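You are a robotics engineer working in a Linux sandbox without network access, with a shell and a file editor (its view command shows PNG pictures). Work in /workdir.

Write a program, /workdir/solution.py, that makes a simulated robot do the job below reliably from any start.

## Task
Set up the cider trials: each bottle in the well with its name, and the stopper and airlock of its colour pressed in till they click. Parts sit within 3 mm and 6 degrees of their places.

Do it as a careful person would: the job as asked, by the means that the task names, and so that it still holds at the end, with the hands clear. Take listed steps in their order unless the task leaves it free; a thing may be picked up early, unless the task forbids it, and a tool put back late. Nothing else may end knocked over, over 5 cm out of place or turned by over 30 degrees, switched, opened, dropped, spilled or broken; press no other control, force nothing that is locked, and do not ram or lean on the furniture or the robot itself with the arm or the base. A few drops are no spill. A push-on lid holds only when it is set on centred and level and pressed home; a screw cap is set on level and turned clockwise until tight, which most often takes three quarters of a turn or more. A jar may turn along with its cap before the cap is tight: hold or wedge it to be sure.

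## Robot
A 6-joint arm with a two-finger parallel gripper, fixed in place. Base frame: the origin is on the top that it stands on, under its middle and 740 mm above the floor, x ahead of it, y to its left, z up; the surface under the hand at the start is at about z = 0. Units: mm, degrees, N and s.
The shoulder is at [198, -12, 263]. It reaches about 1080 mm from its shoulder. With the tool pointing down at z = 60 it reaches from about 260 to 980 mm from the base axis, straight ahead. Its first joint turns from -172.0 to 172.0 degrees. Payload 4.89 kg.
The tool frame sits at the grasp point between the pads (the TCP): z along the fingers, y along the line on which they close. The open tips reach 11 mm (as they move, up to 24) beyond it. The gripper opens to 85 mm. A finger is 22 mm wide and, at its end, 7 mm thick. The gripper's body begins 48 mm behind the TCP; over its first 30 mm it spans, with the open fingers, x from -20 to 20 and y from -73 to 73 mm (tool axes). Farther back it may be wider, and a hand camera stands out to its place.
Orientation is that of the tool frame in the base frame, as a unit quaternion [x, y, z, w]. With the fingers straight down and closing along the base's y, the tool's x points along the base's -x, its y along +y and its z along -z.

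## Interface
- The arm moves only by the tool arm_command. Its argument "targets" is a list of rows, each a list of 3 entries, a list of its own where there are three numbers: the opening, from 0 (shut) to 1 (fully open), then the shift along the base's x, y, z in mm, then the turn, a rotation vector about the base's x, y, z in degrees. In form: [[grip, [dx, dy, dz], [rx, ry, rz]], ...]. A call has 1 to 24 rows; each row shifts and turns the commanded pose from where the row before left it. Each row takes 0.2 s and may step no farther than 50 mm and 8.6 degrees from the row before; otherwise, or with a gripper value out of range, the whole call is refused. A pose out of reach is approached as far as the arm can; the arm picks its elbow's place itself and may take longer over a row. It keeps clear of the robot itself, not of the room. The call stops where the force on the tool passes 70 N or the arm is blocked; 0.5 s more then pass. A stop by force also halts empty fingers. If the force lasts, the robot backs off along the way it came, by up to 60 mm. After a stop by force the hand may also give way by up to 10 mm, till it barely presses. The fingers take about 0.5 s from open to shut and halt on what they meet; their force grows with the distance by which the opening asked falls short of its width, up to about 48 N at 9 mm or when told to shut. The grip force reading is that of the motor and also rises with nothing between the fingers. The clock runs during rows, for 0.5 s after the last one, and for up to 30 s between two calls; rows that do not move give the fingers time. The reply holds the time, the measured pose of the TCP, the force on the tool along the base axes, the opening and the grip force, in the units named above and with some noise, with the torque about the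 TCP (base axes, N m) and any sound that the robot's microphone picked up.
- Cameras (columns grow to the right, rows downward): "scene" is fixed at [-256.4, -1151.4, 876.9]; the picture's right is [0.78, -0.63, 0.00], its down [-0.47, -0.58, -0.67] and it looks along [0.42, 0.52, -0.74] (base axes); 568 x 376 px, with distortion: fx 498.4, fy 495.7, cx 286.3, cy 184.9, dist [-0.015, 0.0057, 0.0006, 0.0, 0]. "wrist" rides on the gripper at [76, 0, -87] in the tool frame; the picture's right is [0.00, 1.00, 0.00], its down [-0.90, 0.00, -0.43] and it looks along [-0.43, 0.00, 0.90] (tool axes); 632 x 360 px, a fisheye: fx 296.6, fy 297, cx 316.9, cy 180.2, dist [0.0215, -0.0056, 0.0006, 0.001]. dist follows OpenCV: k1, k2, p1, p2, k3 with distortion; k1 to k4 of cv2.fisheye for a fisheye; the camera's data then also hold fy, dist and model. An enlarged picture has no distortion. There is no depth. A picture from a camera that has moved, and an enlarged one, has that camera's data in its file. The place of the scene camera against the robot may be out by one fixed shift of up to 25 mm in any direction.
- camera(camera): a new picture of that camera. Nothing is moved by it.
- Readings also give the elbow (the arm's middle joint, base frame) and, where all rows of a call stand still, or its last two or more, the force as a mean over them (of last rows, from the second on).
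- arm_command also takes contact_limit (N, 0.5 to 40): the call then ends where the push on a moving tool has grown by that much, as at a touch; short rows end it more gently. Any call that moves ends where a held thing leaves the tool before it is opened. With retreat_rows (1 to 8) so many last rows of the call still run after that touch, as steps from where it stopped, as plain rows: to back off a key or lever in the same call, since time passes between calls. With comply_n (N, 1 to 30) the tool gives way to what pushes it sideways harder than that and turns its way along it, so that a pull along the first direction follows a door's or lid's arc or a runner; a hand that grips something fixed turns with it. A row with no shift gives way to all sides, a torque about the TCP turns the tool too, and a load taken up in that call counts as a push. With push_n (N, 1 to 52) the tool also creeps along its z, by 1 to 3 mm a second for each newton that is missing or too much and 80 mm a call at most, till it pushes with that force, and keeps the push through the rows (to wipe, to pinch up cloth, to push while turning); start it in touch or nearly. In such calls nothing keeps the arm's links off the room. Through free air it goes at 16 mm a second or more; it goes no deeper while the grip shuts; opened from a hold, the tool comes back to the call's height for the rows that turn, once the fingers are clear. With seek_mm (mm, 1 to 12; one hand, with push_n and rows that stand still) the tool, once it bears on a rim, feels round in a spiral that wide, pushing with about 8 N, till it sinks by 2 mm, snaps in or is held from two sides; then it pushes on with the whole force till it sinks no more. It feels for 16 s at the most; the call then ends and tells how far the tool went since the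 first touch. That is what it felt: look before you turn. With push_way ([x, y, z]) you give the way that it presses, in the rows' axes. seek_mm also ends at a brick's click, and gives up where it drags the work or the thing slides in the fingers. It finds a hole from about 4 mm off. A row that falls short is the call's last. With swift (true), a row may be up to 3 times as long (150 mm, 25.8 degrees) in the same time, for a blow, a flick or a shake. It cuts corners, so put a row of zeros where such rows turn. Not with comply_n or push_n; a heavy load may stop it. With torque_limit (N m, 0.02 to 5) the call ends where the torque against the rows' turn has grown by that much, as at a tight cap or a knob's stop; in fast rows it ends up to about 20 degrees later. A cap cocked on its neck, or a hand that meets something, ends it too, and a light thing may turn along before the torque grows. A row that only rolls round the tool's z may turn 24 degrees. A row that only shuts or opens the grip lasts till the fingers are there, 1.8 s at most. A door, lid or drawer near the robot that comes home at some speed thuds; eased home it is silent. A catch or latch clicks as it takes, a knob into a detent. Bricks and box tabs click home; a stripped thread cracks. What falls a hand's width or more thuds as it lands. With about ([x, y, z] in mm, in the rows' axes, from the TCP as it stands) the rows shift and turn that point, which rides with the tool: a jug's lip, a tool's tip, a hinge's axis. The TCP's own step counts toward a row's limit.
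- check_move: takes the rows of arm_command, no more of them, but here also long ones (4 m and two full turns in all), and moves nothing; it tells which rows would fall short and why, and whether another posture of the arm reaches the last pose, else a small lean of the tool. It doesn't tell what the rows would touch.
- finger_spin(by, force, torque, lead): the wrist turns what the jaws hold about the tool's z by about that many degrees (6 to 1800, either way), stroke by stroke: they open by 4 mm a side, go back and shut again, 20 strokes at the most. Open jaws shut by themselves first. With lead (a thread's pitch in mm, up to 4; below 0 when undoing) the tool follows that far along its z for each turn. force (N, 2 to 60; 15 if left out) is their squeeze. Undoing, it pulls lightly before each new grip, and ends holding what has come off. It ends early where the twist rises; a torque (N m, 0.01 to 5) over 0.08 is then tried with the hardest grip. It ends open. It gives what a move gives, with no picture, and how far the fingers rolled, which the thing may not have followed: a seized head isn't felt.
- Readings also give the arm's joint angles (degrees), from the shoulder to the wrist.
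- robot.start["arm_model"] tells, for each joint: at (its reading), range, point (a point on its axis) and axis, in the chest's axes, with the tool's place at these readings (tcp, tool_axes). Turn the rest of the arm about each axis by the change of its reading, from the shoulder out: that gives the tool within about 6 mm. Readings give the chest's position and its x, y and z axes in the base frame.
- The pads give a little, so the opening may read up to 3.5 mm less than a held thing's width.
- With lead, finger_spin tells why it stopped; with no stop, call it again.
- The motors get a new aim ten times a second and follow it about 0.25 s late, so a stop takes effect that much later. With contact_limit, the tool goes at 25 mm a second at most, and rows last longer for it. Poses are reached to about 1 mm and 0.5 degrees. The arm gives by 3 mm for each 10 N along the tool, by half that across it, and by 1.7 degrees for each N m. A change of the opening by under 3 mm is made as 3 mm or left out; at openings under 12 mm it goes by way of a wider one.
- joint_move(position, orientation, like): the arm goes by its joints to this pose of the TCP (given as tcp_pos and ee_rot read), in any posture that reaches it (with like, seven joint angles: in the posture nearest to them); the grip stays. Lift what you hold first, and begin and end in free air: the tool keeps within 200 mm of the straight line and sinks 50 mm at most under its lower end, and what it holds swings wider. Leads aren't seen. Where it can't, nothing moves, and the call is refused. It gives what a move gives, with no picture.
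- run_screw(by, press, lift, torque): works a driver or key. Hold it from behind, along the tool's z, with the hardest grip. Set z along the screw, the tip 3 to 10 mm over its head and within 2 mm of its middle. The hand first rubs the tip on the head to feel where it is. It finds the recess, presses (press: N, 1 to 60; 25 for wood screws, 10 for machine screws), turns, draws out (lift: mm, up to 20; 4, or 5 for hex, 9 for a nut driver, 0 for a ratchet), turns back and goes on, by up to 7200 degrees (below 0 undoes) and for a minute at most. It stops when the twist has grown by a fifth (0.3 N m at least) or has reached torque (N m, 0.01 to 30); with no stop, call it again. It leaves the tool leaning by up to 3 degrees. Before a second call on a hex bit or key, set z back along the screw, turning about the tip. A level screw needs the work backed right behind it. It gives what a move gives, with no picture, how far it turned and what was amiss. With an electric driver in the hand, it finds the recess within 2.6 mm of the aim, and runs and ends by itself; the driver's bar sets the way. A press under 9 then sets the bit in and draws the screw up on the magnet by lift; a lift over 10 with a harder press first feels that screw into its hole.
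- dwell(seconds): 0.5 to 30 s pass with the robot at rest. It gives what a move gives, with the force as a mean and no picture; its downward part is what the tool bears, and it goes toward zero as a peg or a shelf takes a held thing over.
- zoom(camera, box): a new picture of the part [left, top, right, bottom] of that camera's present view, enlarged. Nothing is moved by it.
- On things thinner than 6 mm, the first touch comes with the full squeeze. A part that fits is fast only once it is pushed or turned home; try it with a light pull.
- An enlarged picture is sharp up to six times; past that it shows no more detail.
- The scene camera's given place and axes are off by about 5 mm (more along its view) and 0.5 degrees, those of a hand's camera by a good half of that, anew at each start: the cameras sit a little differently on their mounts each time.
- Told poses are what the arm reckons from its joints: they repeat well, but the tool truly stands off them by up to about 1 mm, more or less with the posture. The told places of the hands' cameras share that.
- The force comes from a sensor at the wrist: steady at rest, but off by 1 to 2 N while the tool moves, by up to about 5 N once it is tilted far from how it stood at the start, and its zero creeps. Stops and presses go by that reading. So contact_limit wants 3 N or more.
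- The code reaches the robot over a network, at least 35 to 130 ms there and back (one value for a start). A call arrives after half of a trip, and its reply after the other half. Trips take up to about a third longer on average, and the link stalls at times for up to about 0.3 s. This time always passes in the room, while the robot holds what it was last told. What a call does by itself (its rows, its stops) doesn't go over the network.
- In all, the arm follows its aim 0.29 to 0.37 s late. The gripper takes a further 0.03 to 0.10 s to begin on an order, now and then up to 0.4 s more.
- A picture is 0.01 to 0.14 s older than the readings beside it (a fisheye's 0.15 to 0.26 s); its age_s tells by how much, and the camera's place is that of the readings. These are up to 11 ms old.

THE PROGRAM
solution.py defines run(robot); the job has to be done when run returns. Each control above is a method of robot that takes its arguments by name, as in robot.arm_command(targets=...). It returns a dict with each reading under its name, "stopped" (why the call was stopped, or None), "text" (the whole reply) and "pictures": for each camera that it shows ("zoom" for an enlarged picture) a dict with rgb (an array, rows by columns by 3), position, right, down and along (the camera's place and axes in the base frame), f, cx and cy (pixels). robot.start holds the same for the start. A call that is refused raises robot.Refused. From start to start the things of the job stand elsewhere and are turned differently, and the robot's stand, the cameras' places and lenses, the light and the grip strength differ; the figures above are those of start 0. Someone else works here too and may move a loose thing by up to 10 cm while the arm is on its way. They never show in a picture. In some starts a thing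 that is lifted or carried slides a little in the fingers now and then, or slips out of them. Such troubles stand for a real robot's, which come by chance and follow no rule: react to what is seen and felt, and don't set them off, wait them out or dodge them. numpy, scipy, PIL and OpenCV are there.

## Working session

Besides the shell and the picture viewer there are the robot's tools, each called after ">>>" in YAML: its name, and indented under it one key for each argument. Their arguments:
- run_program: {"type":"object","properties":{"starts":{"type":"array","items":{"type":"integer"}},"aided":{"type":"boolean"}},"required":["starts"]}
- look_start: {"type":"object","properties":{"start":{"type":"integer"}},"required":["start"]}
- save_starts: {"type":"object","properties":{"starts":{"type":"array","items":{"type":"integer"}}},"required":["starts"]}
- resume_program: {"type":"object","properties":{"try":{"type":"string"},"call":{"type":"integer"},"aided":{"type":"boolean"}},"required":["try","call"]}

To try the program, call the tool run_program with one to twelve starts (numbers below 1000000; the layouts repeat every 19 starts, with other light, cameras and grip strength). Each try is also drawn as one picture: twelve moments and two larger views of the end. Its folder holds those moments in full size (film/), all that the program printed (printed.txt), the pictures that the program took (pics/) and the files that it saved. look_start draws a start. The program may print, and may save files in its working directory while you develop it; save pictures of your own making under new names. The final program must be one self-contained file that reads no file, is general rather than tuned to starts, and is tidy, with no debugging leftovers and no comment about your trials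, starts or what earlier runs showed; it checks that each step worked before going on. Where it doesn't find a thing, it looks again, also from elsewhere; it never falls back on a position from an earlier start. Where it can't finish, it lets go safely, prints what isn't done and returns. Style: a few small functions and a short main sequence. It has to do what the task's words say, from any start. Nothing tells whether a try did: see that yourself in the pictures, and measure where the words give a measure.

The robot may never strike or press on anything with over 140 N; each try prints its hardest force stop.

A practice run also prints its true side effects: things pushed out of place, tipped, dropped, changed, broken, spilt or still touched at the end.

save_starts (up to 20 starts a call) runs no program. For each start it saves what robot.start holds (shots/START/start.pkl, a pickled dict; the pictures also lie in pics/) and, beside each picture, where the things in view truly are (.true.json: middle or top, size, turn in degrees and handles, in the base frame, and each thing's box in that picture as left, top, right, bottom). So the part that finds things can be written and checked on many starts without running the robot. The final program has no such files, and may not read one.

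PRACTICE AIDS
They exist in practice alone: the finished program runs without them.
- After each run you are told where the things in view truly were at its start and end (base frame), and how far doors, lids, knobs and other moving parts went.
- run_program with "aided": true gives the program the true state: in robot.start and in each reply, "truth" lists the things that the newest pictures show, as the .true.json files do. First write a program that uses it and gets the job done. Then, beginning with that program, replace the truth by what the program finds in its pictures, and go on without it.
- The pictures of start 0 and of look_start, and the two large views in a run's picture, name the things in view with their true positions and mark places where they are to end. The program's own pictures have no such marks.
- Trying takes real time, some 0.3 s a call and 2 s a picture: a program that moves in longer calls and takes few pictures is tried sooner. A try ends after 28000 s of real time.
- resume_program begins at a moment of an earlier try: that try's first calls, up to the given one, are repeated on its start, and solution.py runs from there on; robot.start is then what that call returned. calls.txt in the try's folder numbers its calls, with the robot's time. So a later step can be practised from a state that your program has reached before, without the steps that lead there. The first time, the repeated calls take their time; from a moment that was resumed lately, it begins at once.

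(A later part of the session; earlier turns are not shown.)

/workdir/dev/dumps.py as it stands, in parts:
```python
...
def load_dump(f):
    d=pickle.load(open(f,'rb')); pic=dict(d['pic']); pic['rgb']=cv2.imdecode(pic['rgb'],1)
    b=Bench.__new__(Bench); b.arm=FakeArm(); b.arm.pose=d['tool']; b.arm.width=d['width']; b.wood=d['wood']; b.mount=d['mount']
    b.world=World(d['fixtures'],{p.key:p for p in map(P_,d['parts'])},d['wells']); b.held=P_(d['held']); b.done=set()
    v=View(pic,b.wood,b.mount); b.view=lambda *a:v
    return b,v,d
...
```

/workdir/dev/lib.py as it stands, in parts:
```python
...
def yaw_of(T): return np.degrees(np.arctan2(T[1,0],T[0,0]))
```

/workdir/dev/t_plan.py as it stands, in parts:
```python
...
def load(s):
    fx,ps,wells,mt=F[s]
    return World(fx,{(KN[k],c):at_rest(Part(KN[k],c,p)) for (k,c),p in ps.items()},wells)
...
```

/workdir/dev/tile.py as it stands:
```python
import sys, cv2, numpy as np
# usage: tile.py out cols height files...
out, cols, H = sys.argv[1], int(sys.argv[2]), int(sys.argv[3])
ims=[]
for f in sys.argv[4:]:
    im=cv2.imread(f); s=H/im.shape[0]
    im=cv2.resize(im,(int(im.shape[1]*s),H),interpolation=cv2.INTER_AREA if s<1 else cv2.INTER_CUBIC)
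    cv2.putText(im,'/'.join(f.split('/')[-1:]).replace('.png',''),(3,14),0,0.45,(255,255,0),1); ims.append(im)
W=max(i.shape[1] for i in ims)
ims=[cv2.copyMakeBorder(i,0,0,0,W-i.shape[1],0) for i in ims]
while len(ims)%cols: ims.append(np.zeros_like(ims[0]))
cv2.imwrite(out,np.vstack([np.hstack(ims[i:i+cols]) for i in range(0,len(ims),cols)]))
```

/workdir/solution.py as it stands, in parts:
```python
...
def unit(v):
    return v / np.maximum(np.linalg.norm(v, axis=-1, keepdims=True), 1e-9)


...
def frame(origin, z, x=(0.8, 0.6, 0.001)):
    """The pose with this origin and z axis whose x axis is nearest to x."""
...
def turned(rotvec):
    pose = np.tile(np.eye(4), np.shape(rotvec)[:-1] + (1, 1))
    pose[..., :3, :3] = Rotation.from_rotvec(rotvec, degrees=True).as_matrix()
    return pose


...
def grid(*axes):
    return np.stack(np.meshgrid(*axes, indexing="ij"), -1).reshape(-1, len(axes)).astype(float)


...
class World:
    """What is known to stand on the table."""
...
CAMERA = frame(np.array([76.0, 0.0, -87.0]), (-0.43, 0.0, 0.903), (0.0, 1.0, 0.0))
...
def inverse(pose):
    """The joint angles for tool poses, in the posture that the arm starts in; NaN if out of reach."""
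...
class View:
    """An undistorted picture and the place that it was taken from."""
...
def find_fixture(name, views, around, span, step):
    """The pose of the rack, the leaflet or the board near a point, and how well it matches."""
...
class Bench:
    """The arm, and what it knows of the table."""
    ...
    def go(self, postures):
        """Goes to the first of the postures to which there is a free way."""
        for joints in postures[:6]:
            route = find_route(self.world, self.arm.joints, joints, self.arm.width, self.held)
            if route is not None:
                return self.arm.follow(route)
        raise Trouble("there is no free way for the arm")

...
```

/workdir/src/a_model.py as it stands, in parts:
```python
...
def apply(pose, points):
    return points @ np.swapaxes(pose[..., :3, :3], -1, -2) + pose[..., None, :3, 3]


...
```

```bash
cd /workdir && cat src/g_job.py dev/trace.py dev/mk.sh dev/ctx.sh dev/dumps.py dev/t_plan.py; ls dev runs
```

```text
# ---------------------------------------------------------------- handling a part

TOUCH, HARDEST_PRESS = 8.0, 56.0


def backed(tool, distance=BACK_OFF):
    return shifted(tool, -distance * tool[:3, 2])


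def sight_part(bench, part, spread=(5, 5, 1)):
    """Measures a resting part from where the hand is; gives it and the share of its outline that was seen."""
    view = bench.view(part.centre, part.kind.half_length + 30)
    lean = 0.3 if angle(part.axis, UP) < 1 else 4
    return fit_part(part, [view], bench.world, (*spread, lean, lean, lean), 7, shifted(np.eye(4), part.centre))


def pick(bench, part, grasp):
    """Checks from just before it that the part is there, takes it and lifts it."""
    arm = bench.arm
    arm.set_jaws(grasp.opening)
    bench.go([inverse(backed(grasp.tool))])
    seen, support = sight_part(bench, part)
    if support < 0.4 or np.linalg.norm(seen.centre - part.centre) > 7:
        raise Trouble("it is no longer where it was")
    tool = bench.note(seen).pose @ np.linalg.inv(part.pose) @ grasp.tool
    arm.settle(backed(tool))
    arm.move(tool, contact_limit=TOUCH)
    short = np.linalg.norm(difference(arm.pose, tool)[:3])
    held = seen.at(np.linalg.inv(arm.pose) @ seen.pose)
    if short < 3:
        arm.set_jaws(grasp.width - part.kind.squeeze)
    if short >= 3 or abs(arm.width - grasp.width) > 4.5 or arm.grip < 3:
        arm.set_jaws(grasp.opening)
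        arm.move(backed(tool), 20)
        raise Trouble("the fingers didn't get hold of it")
    held.pose[1, 3] = 0
    bench.held, bench.world = held, bench.world.changed(drop=[part])
    if not arm.move(shifted(arm.pose, (part.kind.entry + HOVER) * UP), 15):
        raise Trouble("it didn't come up with the hand")


def measure_held(bench, view):
    """Finds how the part sits in the fingers; it may have slid and swung between the pads."""
    def fit(shift, swing, spread):
        start = tool @ shifted(turned((0, swing, 0)), shift) @ bench.held.pose
        return fit_part(bench.held.at(start), [view], bench.world, spread, 6, tool @ shifted(np.eye(4), (0, 0, 12)))

    tool = bench.arm.pose
    part, support = fit((0, 0, 0), 0, (2, 0.5, 2, 1, 4, 1))
    if support < 0.6:
        tries = [fit((x, 0, z), swing, (5, 0.5, 5, 1, 12, 1)) for x, z, swing in grid((-6, 0, 6), (0, 7), (-15, 0, 15))]
        part, support = max([(part, support + 0.05), *tries], key=lambda pair: pair[1])
    if support < 0.35:
        raise Trouble("it isn't seen in the fingers")
    bench.held = part.at(np.linalg.inv(tool) @ part.pose)


def measure_seat(bench, view, target):
    """The target, shifted to where the picture shows the well, the bottle's mouth or the stopper."""
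    world = bench.world.changed(add=[bench.in_hand()])
    if target.kind is BOTTLE:
        before = world.fixtures["rack"]
        after, support = fit_fixture("rack", before, [view], world, 5, spread=(2, 2, 0.5, 0.1, 0.1, 0.2))
    else:
        seat = world.parts[KINDS[KINDS.index(target.kind) - 1], target.colour]
        before = seat.pose
        after, support = fit_outline([view], partial(part_outline, seat), before, world.changed(drop=[seat]),
                                     (2, 2, 0.5, 0.4, 0.4, 0.1), 5)
    shift = apply(after @ np.linalg.inv(before), target.centre[None])[0] - target.centre
    return target.at(shifted(target.pose, shift * (1, 1, 0))) if support > 0.35 else target


def hover(bench, target):
    """Brings the held part over the target; gives the grasp with which it is to be let go there."""
    grasp = access(bench.world, target, np.linalg.inv(bench.held.pose)[None], bench.arm.width)[0]
    if grasp.cost == np.inf:
        raise Trouble("there is no room for the hand there")
    bench.go([inverse(shifted(grasp.tool, (target.kind.entry + HOVER) * UP))])
    return grasp


def tool_for(bench, target):
    """The tool's pose, turned as little as may be, that puts the held part at the target."""
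    return frame(target.centre, target.axis, bench.in_hand().pose[:3, 0]) @ np.linalg.inv(bench.held.pose)


def aim(bench, target):
    """Lines the held part up with its seat by one picture of both; gives the tool's pose at the seat."""
    part = bench.in_hand()
    view = bench.view(part.centre - (target.kind.half_length + 5) * UP, {BOTTLE: 170, STOPPER: 48, AIRLOCK: 75}[part.kind])
    measure_held(bench, view)
    tool = tool_for(bench, measure_seat(bench, view, target))
    bench.arm.settle(shifted(tool, (target.kind.entry + HOVER) * UP))
    return tool


def enter(arm, tool):
    """Lowers the part into its seat, feeling round if it meets the rim; tells whether it went in."""
    arm.move(shifted(tool, -7 * UP), contact_limit=TOUCH)
    if arm.pose[2, 3] - tool[2, 3] > 5.5:
        arm.send(np.repeat(STILL, 3, 0), push_n=14, seek_mm=5, push_way=[0, 0, -1])
    return arm.pose[2, 3] - tool[2, 3] < 5.5


def press(arm):
    """Pushes down step by step till there is a click or the force is high, then eases off."""
    clicks, start, rest, steps = arm.clicks, arm.pose[2, 3], arm.force[2], 0
    while arm.clicks == clicks and steps < 12 and arm.force[2] - rest < HARDEST_PRESS - TOUCH:
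        steps += 1
        if not arm.send(np.array([[0, 0, -2.0, 0, 0, 0]])):
            return
    arm.send(split(np.array([0, 0, 2.0 * steps - (start - arm.pose[2, 3]) + 1, 0, 0, 0]), 6))


def release(bench, opening):
    """Opens the fingers and draws them back the way they point."""
    arm, part = bench.arm, bench.in_hand()
    arm.set_jaws(opening)
    bench.held = None
    arm.move(backed(arm.pose), 20)
    return part


def insert(bench, home):
    """Puts the held part into its seat and presses it; tells whether it clicked, if it has to."""
    arm, clicks = bench.arm, bench.arm.clicks
    for _ in range(3):
        grasp = hover(bench, home)
        if enter(arm, aim(bench, home)):
            if home.kind is not BOTTLE and arm.clicks == clicks:
                arm.set_jaws(0)
                press(arm)
            release(bench, grasp.opening)
            bench.note(home)
            return home.kind is BOTTLE or arm.clicks > clicks
        arm.move(shifted(arm.pose, HOVER * UP), 15)
    raise Trouble("it doesn't go in")


def press_from_above(bench, part, home):
    """Presses a part that stands in its seat with the shut fingertips."""
    arm = bench.arm
    tips = frame((part.kind.half_length + TIP) * UP, -UP)
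    tool = access(bench.world, part, tips[None], 0)[0].tool
    bench.go([inverse(backed(tool, HOVER))])
    arm.set_jaws(0)
    arm.settle(backed(tool, 10))
    arm.move(backed(tool, -8), contact_limit=TOUCH)
    clicks = arm.clicks
    press(arm)
    proud = arm.pose[2, 3] - (home.pose @ tips)[2, 3]
    arm.move(backed(tool, HOVER), 15)
    arm.set_jaws(FULL_OPENING / 2)
    if arm.clicks == clicks and abs(proud) > 3:
        raise Trouble("it doesn't click")


def put_down(bench, target):
    grasp = hover(bench, target)
    part = bench.in_hand()
    measure_held(bench, bench.view(part.centre, part.kind.half_length + 25))
    tool = tool_for(bench, target)
    bench.arm.settle(shifted(tool, HOVER * UP))
    bench.arm.move(shifted(tool, -4 * UP), contact_limit=5)
    bench.note(release(bench, grasp.opening))


def set_aside(bench, part):
    """Moves a part to a clear patch of the table, where it can be taken anew; tells whether that was possible."""
    _, grasp, target = best_transfer(bench.world, part, spare_places(bench.world, part))
    if grasp is not None:
        pick(bench, part, grasp)
        put_down(bench, target)
    return grasp is not None


def let_go(bench):
    """After trouble: sets down what is still in the fingers, on a clear patch or else right below."""
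    arm = bench.arm
    if bench.held is not None and arm.grip > 3 and arm.width > 12:
        in_part, opening = np.linalg.inv(bench.held.pose)[None], arm.width + 12
        places = spare_places(bench.world, bench.held)
        try:
            put_down(bench, min(places, key=lambda place: access(bench.world, place, in_part, arm.width)[0].cost))
        except Trouble:
            arm.move(shifted(arm.pose, -arm.pose[2, 3] * UP), contact_limit=5)
            bench.note(release(bench, opening))
    bench.held = None


# ---------------------------------------------------------------- the job

def near(part, home):
    return np.linalg.norm(part.centre - home.centre) < 7 and angle(part.axis, home.axis) < 9


def make_room(bench, part):
    """Moves a part that can't be taken home from where it lies, or else the neighbour that is in the way."""
    neighbours = sorted(bench.loose_parts(), key=lambda other: other.distance(part.surface()).min())
    if not set_aside(bench, part) and not any(set_aside(bench, locate(bench, *other.key)) for other in neighbours[1:3]):
        raise Trouble("the fingers can't get at it")


def install(bench, kind, colour):
    """One go at bringing a part home; tells whether it is there now."""
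    home = bench.world.home(kind, colour)
    part = locate(bench, kind, colour)
    if near(part, home):
        if kind is not BOTTLE:
            press_from_above(bench, part, home)
        return True
    for other in bench.loose_parts():
        if other is not part and home.distance(other.surface()).min() < 3:
            return make_room(bench, locate(bench, *other.key))
    _, grasp, _ = best_transfer(bench.world, part, [home])
    if grasp is None:
        return make_room(bench, part)
    pick(bench, part, grasp)
    clicked = insert(bench, home)
    seen, support = sight_part(bench, home)
    return clicked and support > 0.35 and near(seen, home)


def install_all(bench, kind):
    """Brings the three parts of a kind home, the farthest first; what fails is tried again after the others."""
    order = sorted(COLOURS, key=lambda colour: -np.linalg.norm(bench.world.home(kind, colour).centre))
    for colour in order * 6:
        below = KINDS[:KINDS.index(kind)]
        if (kind, colour) not in bench.done and all((other, colour) in bench.done for other in below):
            try:
                if install(bench, kind, colour):
                    bench.done.add(bench.note(bench.world.home(kind, colour)).key)
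            except Trouble as trouble:
                print(f"{colour} {kind.name}: {trouble}")
                let_go(bench)


def run(robot):
    bench = Bench(robot)
    try:
        first_survey(bench)
        for kind in KINDS:
            install_all(bench, kind)
        bench.face(bench.world.fixtures["rack"][None, :3, 3], 600)
    except Trouble as trouble:
        print(f"Stopped: {trouble}")
    for kind, colour in itertools.product(KINDS, COLOURS):
        if (kind, colour) not in bench.done:
            print(f"Not done: the {colour} {kind.name} is not home.")


# ---- development tracing (not part of the program)
import pickle as _pk, time as _tm, traceback as _tb
np.set_printoptions(precision=1,suppress=True,linewidth=200)
_NAMES={'red bottle':'sweet cider bottle','yellow bottle':'dry cider bottle','green bottle':'perry bottle'}
_truth={}; _log=open('trace.txt','w'); _fits=[]; _state={'n':0,'clock':0}
def _p(*a): print(f"[{_state['n']} {_state['clock']:.0f}s]",*a,file=_log,flush=True)
def _tr(part):
    t=_truth.get(_NAMES.get(str(part),str(part)))
    return f" err{part.centre-t['centre']} tilt{angle(part.axis,UP):.0f}/{t['tilt']}" if t else f' at{part.centre} tilt{angle(part.axis,UP):.0f}'
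class _Spy:
    def __init__(s,r): s._r=r; s.start=r.start; s.Refused=r.Refused
    def __getattr__(s,k):
        def f(**kw):
            r=getattr(s._r,k)(**kw); _state['n']+=1; _state['clock']=r.get('clock',_state['clock'])
            _truth.update({t['name']:t for t in r.get('truth',[])})
            if k=='arm_command':
                o={a:b for a,b in kw.items() if a!='targets'}; small=len(kw['targets'])<=3 and max(np.abs(t[1]).max() for t in kw['targets'])<7
                if o or r['stopped'] or r.get('heard') or 'leant' in r['text'] or 'out of reach' in r['text'] or (small and np.linalg.norm(r['contact_force'])>44):
                    _p('    cmd',o,r['tcp_pos'],'F',r['contact_force'],'w',r['gripper_width'],r['grasp_force'],r.get('heard') or '',(r['stopped'] or '')[:90].replace('the force on the tool changed by as much as was asked','TOUCH').split(';')[0], ' | '.join(l[:160] for l in r['text'].split('\n') if any(w in l for w in ('leant','out of reach','first touch'))))
            return r
        return f
def _wrap(name,show):
    f=globals()[name]
    def g(*a,**k):
        t=_tm.process_time()
        try: r=f(*a,**k)
        except Trouble as e: _p(name,'TROUBLE',e); raise
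        _p(name,show(r,*a),f'({_tm.process_time()-t:.1f}s)' if _tm.process_time()-t>3 else ''); return r
    globals()[name]=g
def _snap(tag,view,parts=(),extra=()):
    im=view.rgb.copy()
    for st in [part_outline(p,p.pose,view) for p in parts]+list(extra):
        for _,P,_ in st:
            for u in view.project(P[view.shows(P)]): cv2.circle(im,(int(u[0]*16),int(u[1]*16)),14,(0,255,255),-1,cv2.LINE_AA,4)
    cv2.imwrite(f"v{_state['n']:03d}_{tag}.jpg",im[:,:,::-1])
_last={}
_view=Bench.view
def _v(s,*a): _last['view']=_view(s,*a); return _last['view']
Bench.view=_v
_pic=Arm.picture
def _pi(s,*a):
    p=_pic(s,*a); _last['pic']=p; return p
Arm.picture=_pi
def _dump(tag,bench,**k):
    W=bench.world; P=lambda p:(p.kind.name,p.colour,p.pose) if isinstance(p,Part) else p
    pic=dict(_last['pic']); pic['rgb']=cv2.imencode('.png',pic['rgb'])[1]
    _pk.dump(dict(pic=pic,wood=bench.wood,mount=bench.mount,fixtures=W.fixtures,wells=W.wells,parts=[P(p) for p in W.parts.values()],held=P(bench.held),tool=bench.arm.pose,width=bench.arm.width,truth=dict(_truth),**{a:P(b) for a,b in k.items()}),open(f"d{_state['n']:03d}_{tag}.pkl",'wb'))
_mh=measure_held
def measure_held(bench,view):
    _dump('held',bench); h0=bench.held; r=None
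    try: _mh(bench,view)
    finally:
        d=difference(h0.pose,bench.held.pose); sup=fit_part(bench.in_hand(),[view],bench.world,(.1,)*6,2)[1]
        _p('  held',d,f'sup{sup:.2f} w{bench.arm.width} g{bench.arm.grip}',_tr(bench.in_hand())); _snap('held',view,[bench.in_hand()])
_fp=fit_outline
def fit_outline(*a,**k):
    r=_fp(*a,**k); _last['sup']=r[1]; return r
_wrap('measure_seat',lambda r,b,v,t:f"{r.centre-t.centre} sup{_last['sup']:.2f}")
_wrap('sight_part',lambda r,b,p,*a:(_snap('sight',_last['view'],[r[0]]),_dump('sight',b,part=p),f'{p} moved{r[0].centre-p.centre} sup{r[1]:.2f}'+_tr(r[0]))[2])
_wrap('find_part',lambda r,k,c,*a:f'{c} {k.name} {r[1]:.2f}'+(_tr(r[0]) if r[0] else ''))
_hm=has_moved
def has_moved(p,v,w):
    _last['sup']=1; r=_hm(p,v,w)
    if _last['sup']<.35: _p('  has_moved',p,r,round(_last['sup'],2),_tr(p)); _snap('around',v,[p])
    return r
def _bt(r,w,p,t):
    if r[1] is None: return f'{p} NONE'
    G=np.linalg.inv(p.pose)@r[1].tool
    return f'{p} c{r[0]:.0f} w{r[1].width:.0f}+{r[1].opening-r[1].width:.0f} phi{angle(G[:3,2],-UP)*np.sign(-G[2,0]+1e-9):.0f} tilt{angle(r[1].tool[:3,2],-UP):.0f}'+(' ASIDE' if r[2].centre[2]<70 else '')
_wrap('best_transfer',_bt)
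_wrap('pick',lambda r,b,*a:f'w{b.arm.width} g{b.arm.grip} F{b.arm.force}')
_wrap('enter',lambda r,a,t:f'{r} left{(a.pose-t)[:3,3]} F{a.force}')
_wrap('insert',lambda r,*a:r); _wrap('put_down',lambda r,*a:''); _wrap('let_go',lambda r,*a:''); _wrap('survey',lambda r,*a:'')
_wrap('press_from_above',lambda r,*a:''); _wrap('hover',lambda r,*a:f'c{r.cost:.0f}')
_wrap('measure_rack',lambda r,b,w:f"sup{_last['sup']:.2f} {b.world.fixtures['rack'][:3,3]} {difference(np.eye(4),b.mount)} {b.world.wells}")
_wrap('install',lambda r,b,k,c:f'{c} {k.name} done={r}\n')
_run=run
def run(robot):
    try: _run(_Spy(robot))
    except Exception: _p(_tb.format_exc()); raise
    print('calls',_state['n'],'clock',_state['clock'],'cpu',round(_tm.process_time()))
#!/bin/bash
cd /workdir
if [ "$1" = final ]; then cat src/[a-z]_*.py > solution.py; else cat src/[a-z]_*.py dev/trace.py > solution.py; fi
python3 -m py_compile solution.py && wc -l solution.py
#!/bin/bash
# usage: ctx.sh run pattern before after
grep -v '^ (\|^$' /workdir/runs/$1/trace.txt | grep -B${3:-6} -A${4:-2} -- "$2" | cut -c1-190
from lib import *
KN={k.name:k for k in KINDS}
def P_(t): return Part(KN[t[0]],t[1],t[2]) if t is not None else None
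class FakeArm: pass
def load_dump(f):
    d=pickle.load(open(f,'rb')); pic=dict(d['pic']); pic['rgb']=cv2.imdecode(pic['rgb'],1)
    b=Bench.__new__(Bench); b.arm=FakeArm(); b.arm.pose=d['tool']; b.arm.width=d['width']; b.wood=d['wood']; b.mount=d['mount']
    b.world=World(d['fixtures'],{p.key:p for p in map(P_,d['parts'])},d['wells']); b.held=P_(d['held']); b.done=set()
    v=View(pic,b.wood,b.mount); b.view=lambda *a:v
    return b,v,d
def terr(p,d):
    t=d['truth'].get(NAMES.get(str(p),str(p))); return (p.centre-t['centre'],t['tilt']) if t else (np.zeros(3)*np.nan,-1)
def over(v,parts): 
    im=v.rgb.copy()
    for p in parts:
        for _,Q,_ in part_outline(p,p.pose,v): dots(im,v,Q[v.shows(Q)],(0,255,255))
    return im
from lib import *
F=pickle.load(open('dev/found.pkl','rb')); KN={k.name:k for k in KINDS}
def load(s):
    fx,ps,wells,mt=F[s]
    return World(fx,{(KN[k],c):at_rest(Part(KN[k],c,p)) for (k,c),p in ps.items()},wells)
def desc(W,part,plan):
    if plan[1] is None: return 'NONE!!!'
    c,g,t=plan; G=np.linalg.inv(part.pose)@g.tool
    pl=access(W,t,G[None],g.width)[0]
    phi=angle(G[:3,2],-UP)*np.sign(-G[2,0]+1e-9)
    return f'c{c:.0f} w{g.width:.0f}+{g.opening-g.width:.0f} phi{phi:.0f} tilt{angle(g.tool[:3,2],-UP):.0f} pick{g.cost:.0f} pl{pl.cost:.0f}+{pl.opening-pl.width:.0f}'
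def one(s):
    W=load(s); out=f'--- {s} '
    for p in list(W.parts.values()):
        if min(W.home(BOTTLE,c).distance(p.surface()).min() for c in COLOURS)<3:
            plan=best_transfer(W,p,spare_places(W,p)); out+=f'CLEAR {p} {desc(W,p,plan)}\n'
            if plan[1]: W=W.changed(add=[plan[2]])
    for k in KINDS:
        for c in sorted(COLOURS,key=lambda c:-np.linalg.norm(W.home(k,c).centre[:2])):
            p=W.parts[k,c]; t=time.time(); plan=best_transfer(W,p,[W.home(k,c)]); t=time.time()-t
            if plan[0]>(26 if k is BOTTLE else 38): out+=f'\n{str(p):15s} t{angle(p.axis,UP):4.0f} z{p.centre[2]:3.0f} {desc(W,p,plan)} [{t:.1f}s]'
            if plan[0]>60:
                t=time.time(); plan=best_transfer(W,p,spare_places(W,p)); out+=f'   ASIDE {desc(W,p,plan)} [{time.time()-t:.1f}s]'
                if plan[1]: W=W.changed(add=[plan[2]]); out+=' THEN '+desc(W,plan[2],best_transfer(W,plan[2],[W.home(k,c)]))
            W=W.changed(add=[W.home(k,c)])
    print(out,flush=True)
if __name__=='__main__':
    from multiprocessing import Pool

    Pool(2).map(one,[int(a) for a in sys.argv[1:]] or S,1)
dev:
base.py
c1.py
c2.py
calib.pkl
collect.py
ctx.sh
dumps.py
e1.py
e2.py
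e3.py
e4.py
e5.py
found.pkl
lib.py
m1.py
m2.py
m3.py
m_scene0.png
m_scene1.png
m_scene2.png
m_wrist0.png
m_wrist1.png
m_wrist2.png
mk.sh
mont.py
probe.py
rackrows.npy
rect.py
t.png
t2.png
t_board.py
t_cal.py
t_col.py
t_dbg.py
t_find.py
t_fit.py
t_held.py
t_jar.py
t_kin.py
t_mask.py
t_plan.py
t_probe.py
t_rack.py
t_scene.py
t_show.py
t_spread.py
t_sv.py
tile.py
trace.py

runs:
002_start1
003_start1
004_start1
005_start1
006_start1
007_start1
008_start1
009_start1
010_start0
010_start14
010_start16
011_start0
011_start8
012_start1
012_start2
012_start3
012_start4
012_start5
012_start6
012_start7
012_start9
013_start10
013_start12
013_start13
013_start14
013_start15
013_start16
013_start17
013_start18
014_start1
015_start1
016_start0
016_start13
016_start16
016_start2
016_start3
016_start4
```

```bash
cd /workdir && cat dev/lib.py; ls runs/016_start3 | head -80; grep -v '^ (\|^$' runs/016_start3/trace.txt | cut -c1-220 | tail -n +95 | head -130
```

```text
import sys,pickle,json,glob,time,os
src=''.join(open(f).read() for f in sorted(glob.glob('/workdir/src/[a-z]_*.py')))
exec(compile(src,'solution_all','exec'))
np.set_printoptions(precision=2,suppress=True,linewidth=200)
S=[s for s in range(19) if s!=11]
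def truth(s):
    T={}
    for cam in ['scene','wrist']:
        for t in json.load(open(f'/workdir/shots/{s}/pics/000_{cam}.true.json'))['things']: T[t['name']]=t
    return T
NAMES={'red bottle':'sweet cider bottle','yellow bottle':'dry cider bottle','green bottle':'perry bottle'}
def dots(im,view,P,col,r=1):
    for u in view.project(P): cv2.circle(im,(int(u[0]*16),int(u[1]*16)),r*16,col,-1,cv2.LINE_AA,4)
def mosaic(ims,cols,out='/workdir/dev/t.png',H=None):
    if H: ims=[cv2.resize(i,(i.shape[1]*H//i.shape[0],H),interpolation=cv2.INTER_AREA) for i in ims]
    h=max(i.shape[0] for i in ims); w=max(i.shape[1] for i in ims)
    ims=[cv2.copyMakeBorder(i,0,h-i.shape[0],0,w-i.shape[1],0) for i in ims]
    while len(ims)%cols: ims.append(np.zeros_like(ims[0]))
    cv2.imwrite(out,np.vstack([np.hstack(ims[i:i+cols]) for i in range(0,len(ims),cols)])[:,:,::-1])
from functools import partial
def data(s): return pickle.load(open(glob.glob(f'/workdir/runs/01[123]_start{s}/views.pkl')[0],'rb'))
def true_part(kind,c,T):
    n=f'{c} {kind.name}'; t=T[NAMES.get(n,n)]; tl=np.radians(t['tilt'])
    return Part(kind,c,frame(np.array(t['centre']),-np.sin(tl)*heading(t['yaw'])+np.cos(tl)*UP))
def draw(view,stretches,col=(0,255,255),im=None):
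    im=view.rgb.copy() if im is None else im
    for _,p,n in stretches: dots(im,view,p,col)
    return im
def yaw_of(T): return np.degrees(np.arctan2(T[1,0],T[0,0]))
calls.txt
d030_sight.pkl
d037_held.pkl
d044_sight.pkl
d052_sight.pkl
d061_held.pkl
d068_sight.pkl
d076_sight.pkl
d082_held.pkl
d087_sight.pkl
d096_sight.pkl
d113_sight.pkl
d119_held.pkl
d126_sight.pkl
d134_sight.pkl
d142_held.pkl
d157_sight.pkl
d166_sight.pkl
d173_held.pkl
d182_held.pkl
d194_sight.pkl
d209_sight.pkl
d218_held.pkl
d238_sight.pkl
d264_sight.pkl
d271_held.pkl
d281_sight.pkl
d289_sight.pkl
d295_held.pkl
d301_sight.pkl
film
film.png
pics
printed.txt
solution.py
trace.txt
v030_sight.jpg
v037_held.jpg
v044_sight.jpg
v052_sight.jpg
v061_held.jpg
v068_sight.jpg
v076_sight.jpg
v082_held.jpg
v087_sight.jpg
v096_sight.jpg
v110_around.jpg
v113_sight.jpg
v119_held.jpg
v126_sight.jpg
v134_sight.jpg
v142_held.jpg
v157_sight.jpg
v166_sight.jpg
v173_held.jpg
v182_held.jpg
v194_sight.jpg
v209_sight.jpg
v218_held.jpg
v238_sight.jpg
v264_sight.jpg
v271_held.jpg
v281_sight.jpg
v289_sight.jpg
v295_held.jpg
v301_sight.jpg
[172 339s] hover c30 
[173 339s]   held [-1.9  0.5  3.9 -0.1  2.9  0.5] sup0.73 w25.7 g5.6  err[1.7 3.2 1.4] tilt3/2
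[173 339s] measure_seat [-0.8 -0.5  0. ] sup0.80 
[177 346s]     cmd {'contact_limit': 8.0} [549.6, -358.5, 176.1] F [2.7, -3.4, -0.6] w 28.8 22.1  stopped in row 2: TOUCH 
[178 363s]     cmd {'push_n': 14, 'seek_mm': 5, 'push_way': [0, 0, -1]} [554.8, -352.8, 171.6] F [3.5, -4.4, 5.5] w 28.1 19.9   the tool went since the first touch: [5.3, 6.0, -3.9]
[178 363s] enter False left[ 5.3  5.9 10.9] F[ 3.3 -3.3  7.2] 
[179 365s] hover TROUBLE there is no room for the hand there
[179 365s] insert TROUBLE there is no room for the hand there
[179 365s] install TROUBLE there is no room for the hand there
[181 374s] hover c12 
[182 374s]   held [-0.6  0.2 -7.4 -0.1  8.2  0.2] sup0.62 w28.1 g19.7  err[-1.  -1.2 -0.2] tilt98/111
[184 378s]     cmd {'contact_limit': 5} [369.9, -477.1, 30.2] F [0.8, -0.1, 1.5] w 28.1 20.3  stopped in row 2: TOUCH 
[186 381s] put_down  
[186 381s] let_go  
[191 386s] find_part green stopper 0.88 err[-1.2 -1.   0.5] tilt64/65 
[191 386s] best_transfer green stopper c46 w28+16 phi70 tilt8 
[194 393s] sight_part green stopper moved[ 0.1 -0.4  0.2] sup0.87 err[-1.1 -1.4  0.7] tilt63/65 
[196 398s]     cmd {'contact_limit': 8.0} [384.4, -464.4, 32.6] F [0.0, -0.5, 0.5] w 43.9 0.1   
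[198 401s] pick w25.7 g5.9 F[-0.2 -0.5 -0.6] 
[198 401s] hover TROUBLE there is no room for the hand there
[198 401s] insert TROUBLE there is no room for the hand there
[198 401s] install TROUBLE there is no room for the hand there
[198 401s] hover TROUBLE there is no room for the hand there
[198 401s] put_down TROUBLE there is no room for the hand there
[199 404s]     cmd {'contact_limit': 5} [384.5, -464.7, 32.1] F [-0.1, -0.4, 0.0] w 25.7 5.2  stopped in row 2: TOUCH 
[201 407s] let_go  
[206 412s] find_part green stopper 0.89 err[-1.  -1.1  0.5] tilt64/65 
[206 412s] best_transfer green stopper c47 w28+16 phi70 tilt9 
[209 420s] sight_part green stopper moved[-0.1 -0.1  0.3] sup0.86 err[-1.1 -1.2  0.7] tilt64/65 
[213 426s]     cmd {'contact_limit': 8.0} [383.9, -462.5, 36.2] F [-0.8, 0.1, 0.6] w 44.4 0.0   
[214 428s]     cmd {} [384.0, -462.4, 36.2] F [-1.0, -0.5, 1.0] w 25.7 6.5  stopped in row 3: the held thing left the tool 
[215 430s] pick w25.2 g6.5 F[-0.5 -0.4 -0.2] 
[217 440s] hover c24 
[218 440s]   held [ 1.   0.   0.7  0.   0.3 -0.1] sup0.63 w25.2 g6.3  err[-0.1 -0.4  0.6] tilt0/2
[218 440s] measure_seat [-0.6 -0.7  0. ] sup0.75 
[220 444s]     cmd {'contact_limit': 8.0} [554.1, -359.4, 178.6] F [2.3, -3.2, -0.9] w 27.6 20.7  stopped in row 2: TOUCH 
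[221 458s]     cmd {'push_n': 14, 'seek_mm': 5, 'push_way': [0, 0, -1]} [558.7, -351.8, 168.4] F [1.8, -3.0, -0.2] w 27.6 20.9  stopped in row 3: it sank and bears again, or is held from two sides the tool went since the
[221 458s] enter True left[4.7 7.6 4.1] F[ 2.9 -2.9  7.4] 
[234 470s]     cmd {} [558.3, -353.1, 157.8] F [-2.1, -1.2, 47.8] w 27.6 42.2   
[237 475s] insert False 
[238 475s] sight_part green stopper moved[-3.   5.7 -0.9] sup0.28 err[-6.1  0.8 -9.2] tilt0/31 
[238 475s] install green stopper done=False
[243 482s] find_part green stopper 0.00 
[253 496s] find_part red airlock 0.80 err[-1.  -1.5  0.7] tilt86/89 
[253 496s] find_part yellow airlock 0.71 err[-0.3 -0.5  0.2] tilt89/89 
[253 496s] find_part green airlock 0.72 err[-0.8 -1.6  0.8] tilt85/89 
[253 496s] find_part green stopper 0.35 err[281.3   7.3 -97.2] tilt76/31 
[253 496s] survey  (10.0s)
[254 509s]     cmd {} [493.3, -6.0, 490.3] F [-1.6, 0.0, 0.1] w 41.5 0.0  stopped in row 17: the arm was blocked the wrist leant on something, up to 59 N
[254 509s] survey TROUBLE the arm was stopped on its way
[254 509s] install TROUBLE the arm was stopped on its way
[254 509s] let_go  
[255 510s]     cmd {} [490.9, -5.8, 490.0] F [-1.4, -0.6, 0.2] w 41.5 0.1  stopped in row 2: the arm was blocked (hand on something outside) the wrist leant on something, up to 55 N
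[255 510s] survey TROUBLE the arm was stopped on its way
[255 510s] install TROUBLE the arm was stopped on its way
[255 510s] let_go  
[256 514s]     cmd {} [608.8, -517.0, 233.0] F [-0.4, 0.1, 0.5] w 41.5 0.0   the wrist leant on something, up to 25 N
[260 518s] find_part yellow airlock 0.87 err[-1.  -0.2  0.1] tilt89/89 
[260 518s] best_transfer yellow airlock c31 w31+16 phi70 tilt19 
[264 528s] sight_part yellow airlock moved[ 0.5 -0.1  0.4] sup0.91 err[-0.4 -0.4  0.6] tilt88/89 
[266 533s]     cmd {'contact_limit': 8.0} [568.5, -583.1, 36.6] F [0.2, -1.1, 0.1] w 46.8 0.1   
[268 536s] pick w31.7 g42.2 F[ 0.3 -1.  -0.9] 
[270 543s] hover c14 
[271 543s]   held [-0.5  0.7  0.5 -0.4  0.5  0.2] sup0.83 w31.7 g42.4  err[-0.2  0.7 -0.1] tilt1/1
[271 543s] measure_seat [ 0.7 -0.2  0. ] sup0.84 
[273 547s]     cmd {'contact_limit': 8.0} [490.7, -298.7, 193.8] F [2.5, -2.8, 1.2] w 31.7 42.3  stopped in row 3: TOUCH 
[273 547s] enter True left[0.3 0.7 1.8] F[ 2.5 -2.8  1.2] 
[277 551s]     cmd {} [491.1, -298.4, 192.4] F [3.4, -1.1, 19.2] w 31.7 42.7 snap  
[280 555s] insert True 
[281 555s] sight_part yellow airlock moved[0.9 0.5 0.3] sup0.80 err[-0.8  0.1  0. ] tilt0/0 
[281 555s] install yellow airlock done=True
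[286 562s] find_part red airlock 0.89 err[-0.9 -0.2  0.8] tilt90/89 
[286 562s] best_transfer red airlock c30 w31+16 phi70 tilt20 
[289 569s] sight_part red airlock moved[ 0.  -0.4 -0.4] sup0.91 err[-0.9 -0.6  0.4] tilt90/89 
[291 573s]     cmd {'contact_limit': 8.0} [670.5, -606.4, 32.2] F [-1.7, 0.3, 0.9] w 47.3 0.2   
[293 577s] pick w31.9 g42.2 F[-2.1 -0.1 -0.3] 
[294 582s] hover c15 
[295 582s]   held [-0.9  1.   0.  -0.4  0.2  0.5] sup0.78 w31.9 g41.6  err[-0.7  0.6 -0.6] tilt1/1
[295 582s] measure_seat [-1.2  0.4  0. ] sup0.84 
[298 587s]     cmd {'contact_limit': 8.0} [423.4, -229.0, 190.3] F [2.2, -3.9, -3.1] w 31.9 41.6 snap stopped in row 3: TOUCH 
[298 587s] enter True left[0.2 0.4 0.4] F[ 2.2 -3.9 -3.1] 
[300 590s] insert True 
[301 590s] sight_part red airlock moved[ 0.4  1.2 -0.1] sup0.81 err[-0.9 -0.5 -0.3] tilt0/0 
[301 590s] install red airlock done=True
```

View /workdir/start0/pics/000_scene.png

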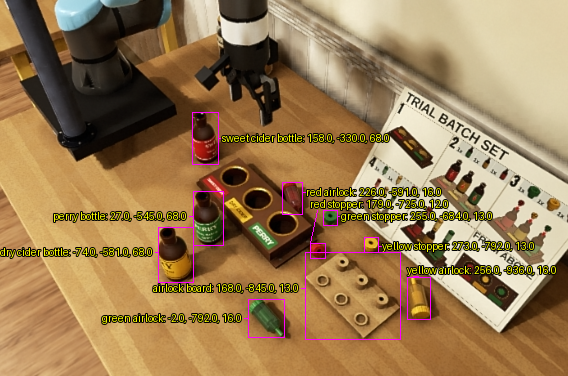

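View /workdir/runs/016_start3/film.png

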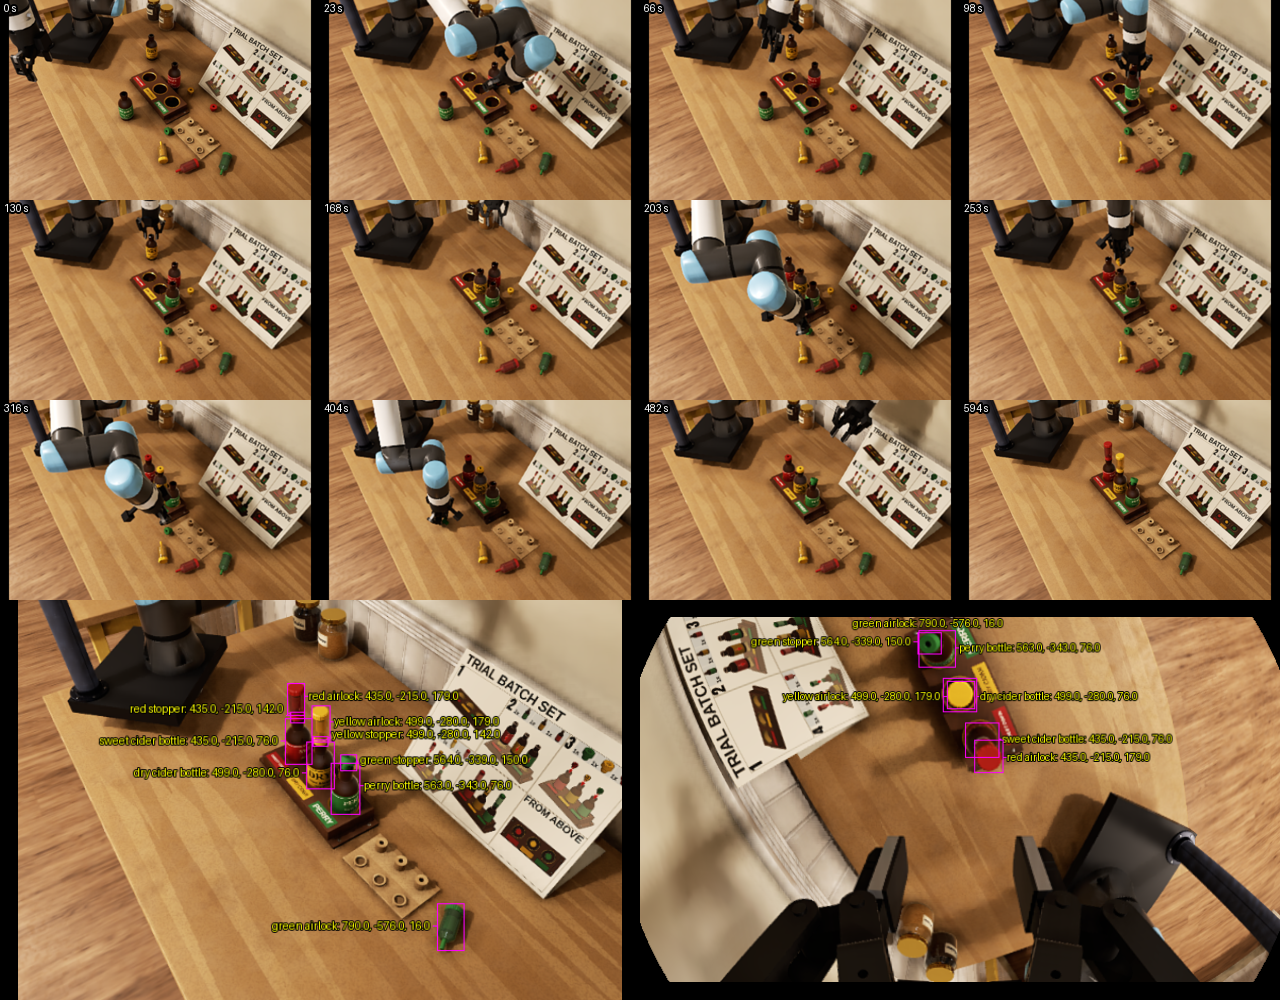

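```bash
cd /workdir && sed -n 243,258p runs/016_start3/calls.txt | cut -c1-400; ls runs/016_start3/pics | tail -40; cat > dev/t_wall.py <<'E'
from dumps import *
b,v,d=load_dump('runs/016_start3/d238_sight.pkl')
b2,v,d=load_dump('runs/016_start3/d264_sight.pkl')
for W in (b.world,b2.world):
    R=W.fixtures['rack']; print('rack',R[:3,3],yaw_of(R))
    for n in ('leaflet','board'):
        L=np.linalg.inv(R)@W.fixtures[n]; print(n,L[:3,3],yaw_of(L))
    print(apply(np.linalg.inv(R),np.array([[493,-6,490.],[0,0,0]])))
F=pickle.load(open('dev/found.pkl','rb'))
for s in S:
    fx=F[s][0]; R=fx['rack']; L=np.linalg.inv(R)@fx['leaflet']; print(s,'rack',R[:2,3],round(yaw_of(R)),'leaf',L[:2,3],round(yaw_of(L),1),'base in rack',np.linalg.inv(R)[:2,3])
E
PYTHONPATH=dev:$PYTHONPATH python3 dev/t_wall.py
```

```text
243 482.0 s zoom
244 485.1 s arm_command
245 485.2 s zoom
246 488.1 s arm_command
247 488.2 s zoom
248 490.7 s arm_command
249 490.8 s zoom
250 493.1 s arm_command
251 493.2 s zoom
252 495.9 s arm_command
253 496.0 s zoom
254 509.1 s arm_command
255 510.2 s arm_command
256 514.4 s arm_command
257 514.5 s zoom
258 517.5 s arm_command
275_zoom.json
275_zoom.png
277_zoom.json
277_zoom.png
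278_zoom.json
278_zoom.png
281_zoom.json
281_zoom.png
283_zoom.json
283_zoom.png
285_zoom.json
285_zoom.png
287_zoom.json
287_zoom.png
289_zoom.json
289_zoom.png
294_zoom.json
294_zoom.png
296_zoom.json
296_zoom.png
297_zoom.json
297_zoom.png
301_zoom.json
301_zoom.png
309_zoom.json
309_zoom.png
319_zoom.json
319_zoom.png
321_zoom.json
321_zoom.png
323_zoom.json
323_zoom.png
324_zoom.json
324_zoom.png
328_zoom.json
328_zoom.png
334_zoom.json
334_zoom.png
340_zoom.json
340_zoom.png
rack [ 497.73 -279.69   -0.23] -45.049602647040516
leaflet [253.85 185.63  -0.22] 1.384694703082695
board [264.95 -12.22  -1.98] 4.604430121889219
[[-197.39  192.14  489.26]
 [-549.59 -154.65    0.5 ]]
rack [ 497.73 -279.69   -0.23] -45.049602647040516
leaflet [253.83 185.55   0.74] 1.3198418265106018
board [264.53 -12.05  -1.79] 4.537000905529709
[[-197.39  192.14  489.26]
 [-549.59 -154.65    0.5 ]]
0 rack [ 154.34 -549.73] -90 leaf [323.49 163.37] 1.1 base in rack [-549.89 -153.77]
1 rack [ 253.84 -500.75] -90 leaf [229.5  175.92] 1.8 base in rack [-500.92 -253.52]
2 rack [ 206.25 -400.92] -90 leaf [350.62 171.01] -0.8 base in rack [-401.11 -205.89]
3 rack [ 497.65 -279.8 ] -45 leaf [253.54 185.24] 1.4 base in rack [-549.85 -153.65]
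4 rack [ 255.87 -499.58] -90 leaf [255.44 179.69] 4.1 base in rack [-499.06 -256.87]
5 rack [ 304.33 -450.15] -90 leaf [183.27 185.17] -4.1 base in rack [-450.6  -303.66]
6 rack [ 206.11 -599.51] -90 leaf [248.3  187.51] -2.2 base in rack [-599.17 -207.08]
7 rack [ 152.58 -549.59] -90 leaf [315.94 142.3 ] -1.4 base in rack [-549.45 -153.05]
8 rack [ 306.12 -551.05] -90 leaf [282.12 151.6 ] -0.5 base in rack [-551.24 -305.77]
9 rack [ 154.84 -598.63] -90 leaf [328.75 162.74] 4.5 base in rack [-598.63 -154.8 ]
10 rack [ 203.44 -399.37] -90 leaf [348.48 126.55] -1.6 base in rack [-399.59 -203.01]
12 rack [ 156.43 -549.78] -90 leaf [327.52 115.41] 10.0 base in rack [-549.87 -156.09]
13 rack [ 255.52 -451.7 ] -90 leaf [288.08 165.2 ] -4.9 base in rack [-451.74 -255.44]
14 rack [ 462.11 -312.9 ] -45 leaf [276.82 175.06] -2.2 base in rack [-548.25 -104.27]
15 rack [ 304.85 -449.14] -90 leaf [244.35 145.4 ] 1.5 base in rack [-448.7 -305.5]
16 rack [ 460.86 -244.39] -45 leaf [371.87  92.48] 1.8 base in rack [-498.63 -153.26]
17 rack [ 533.3  -241.45] -45 leaf [323.17 168.63] 3.7 base in rack [-548.13 -205.57]
18 rack [ 428.16 -209.61] -45 leaf [323.39 175.71] -3.5 base in rack [-451.32 -153.51]
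```

```bash
cd /workdir && cat > dev/e6.py <<'E'

def run(robot):
    import pickle
    bench = Bench(robot); arm=bench.arm
    scene = View(bench.arm.robot.camera(camera="scene")["pictures"]["scene"])
    axis = scene.told[:3, 2]
    rack, _ = find_fixture("rack", [scene], scene.eye - axis * scene.eye[2] / axis[2], 400, 14)
    bench.world = World({"rack": rack, "leaflet": find_fixture("leaflet", [scene], rack[:3, 3], 500, 20)[0]}, {}, {})
    pics=[]
    for eye,along in (((-150,-150,450),(0,1,0.25)),((150,-150,450),(0,1,0.25)),((-50,-200,550),(-0.3,1,0.6)),((0,-150,500),(0.7,1,0.3))):
        e=apply(rack,np.array([eye],float))[0]; a=unit(rack[:3,:3]@np.array(along,float))
        best=[]
        for roll in range(0,360,30):
          for d in grid((0,-80,80),(0,-80,-160),(0,80)):
            cam=frame(e+rack[:3,:3]@d,a,rack[:3,0])@turned((0,0,roll))
            q=inverse(cam@np.linalg.inv(CAMERA))
            if not np.isnan(q[0]): best.append((min(roll%180,180-roll%180)+np.abs(d).sum()*.3,q))
        best.sort(key=lambda t:t[0])
        print(len(best))
        try: bench.go([q for _,q in best])
        except Trouble as t: print(t); continue
        p=robot.camera(camera="wrist")["pictures"]["wrist"]; pics.append(p)
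        cv2.imwrite(f'room{len(pics)}.png',p['rgb'][:,:,::-1])
    pickle.dump((rack,pics),open('room.pkl','wb'))
E
cat src/[a-z]_*.py dev/e6.py > solution.py
```

```text
(no output)
```

>>> run_program:
  starts: [3,0]
  aided: true

```text
start 3: the program ran to its end; ended at 15 s after 10 calls; force stops 0; side effects: none; picture: runs/017_start3/film.png
truly, at the start (base frame, mm): sweet cider bottle middle [549.0, -216.0, 68.0], turned -22.0 degrees; dry cider bottle middle [403.0, -34.0, 68.0], turned -163.0 degrees; perry bottle middle [390.0, -427.0, 68.0], turned 18.0 degrees; red stopper middle [735.0, -324.0, 13.0], turned -29.0 degrees; red airlock middle [662.0, -613.0, 16.0], turned -144.0 degrees; yellow stopper middle [629.0, -247.0, 13.0], turned -77.0 degrees; yellow airlock middle [566.0, -570.0, 16.0], turned 108.0 degrees; green stopper middle [574.0, -473.0, 12.0], turned -28.0 degrees; green airlock middle [790.0, -576.0, 16.0], turned -104.0 degrees
truly, at the end (base frame, mm): sweet cider bottle middle [549.0, -216.0, 68.0], turned -22.0 degrees; dry cider bottle middle [403.0, -34.0, 68.0], turned -163.0 degrees; perry bottle middle [390.0, -427.0, 68.0], turned 18.0 degrees; red stopper middle [735.0, -324.0, 13.0], turned -29.0 degrees; red airlock middle [662.0, -613.0, 16.0], turned -144.0 degrees; yellow stopper middle [629.0, -247.0, 13.0], turned -77.0 degrees; yellow airlock middle [566.0, -570.0, 16.0], turned 108.0 degrees; green stopper middle [574.0, -473.0, 12.0], turned -28.0 degrees; green airlock middle [790.0, -576.0, 16.0], turned -104.0 degrees
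204
90
173
96

start 0: the program ran to its end; ended at 19 s after 9 calls; force stops 0; side effects: none; picture: runs/017_start0/film.png
truly, at the start (base frame, mm): sweet cider bottle middle [158.0, -330.0, 68.0], turned -150.0 degrees; dry cider bottle middle [-74.0, -581.0, 68.0], turned 91.0 degrees; perry bottle middle [27.0, -545.0, 68.0], turned -41.0 degrees; red stopper middle [179.0, -725.0, 12.0], turned -139.0 degrees; red airlock middle [226.0, -591.0, 16.0], turned -116.0 degrees; yellow stopper middle [273.0, -792.0, 13.0], turned 53.0 degrees; yellow airlock middle [256.0, -936.0, 16.0], turned 52.0 degrees; green stopper middle [255.0, -684.0, 13.0], turned -54.0 degrees; green airlock middle [-2.0, -792.0, 16.0], turned -89.0 degrees; airlock board middle [168.0, -845.0, 13.0], turned -90.0 degrees
truly, at the end (base frame, mm): sweet cider bottle middle [158.0, -330.0, 68.0], turned -150.0 degrees; dry cider bottle middle [-74.0, -581.0, 68.0], turned 91.0 degrees; perry bottle middle [27.0, -545.0, 68.0], turned -41.0 degrees; red stopper middle [179.0, -725.0, 12.0], turned -139.0 degrees; red airlock middle [226.0, -591.0, 16.0], turned -116.0 degrees; yellow stopper middle [273.0, -792.0, 13.0], turned 53.0 degrees; yellow airlock middle [256.0, -936.0, 16.0], turned 52.0 degrees; green stopper middle [255.0, -684.0, 13.0], turned -54.0 degrees; green airlock middle [-2.0, -792.0, 16.0], turned -89.0 degrees
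194
the arm was stopped on its way
54
154
82
the arm was stopped on its way
```

```bash
cd /workdir && ls runs/017_start3 runs/017_start0; cat runs/017_start0/calls.txt; python3 dev/tile.py dev/t.png 2 400 runs/017_start3/room*.png runs/017_start0/room*.png
```

```text
runs/017_start0:
calls.txt
film
film.png
pics
printed.txt
room.pkl
room1.png
room2.png
solution.py

runs/017_start3:
calls.txt
film
film.png
pics
printed.txt
room.pkl
room1.png
room2.png
room3.png
room4.png
solution.py
1 0.1 s camera
2 0.1 s camera
3 3.5 s arm_command
4 7.9 s arm_command
5 8.0 s camera
6 15.3 s arm_command
7 16.8 s arm_command
8 16.9 s camera
9 19.0 s arm_command
```

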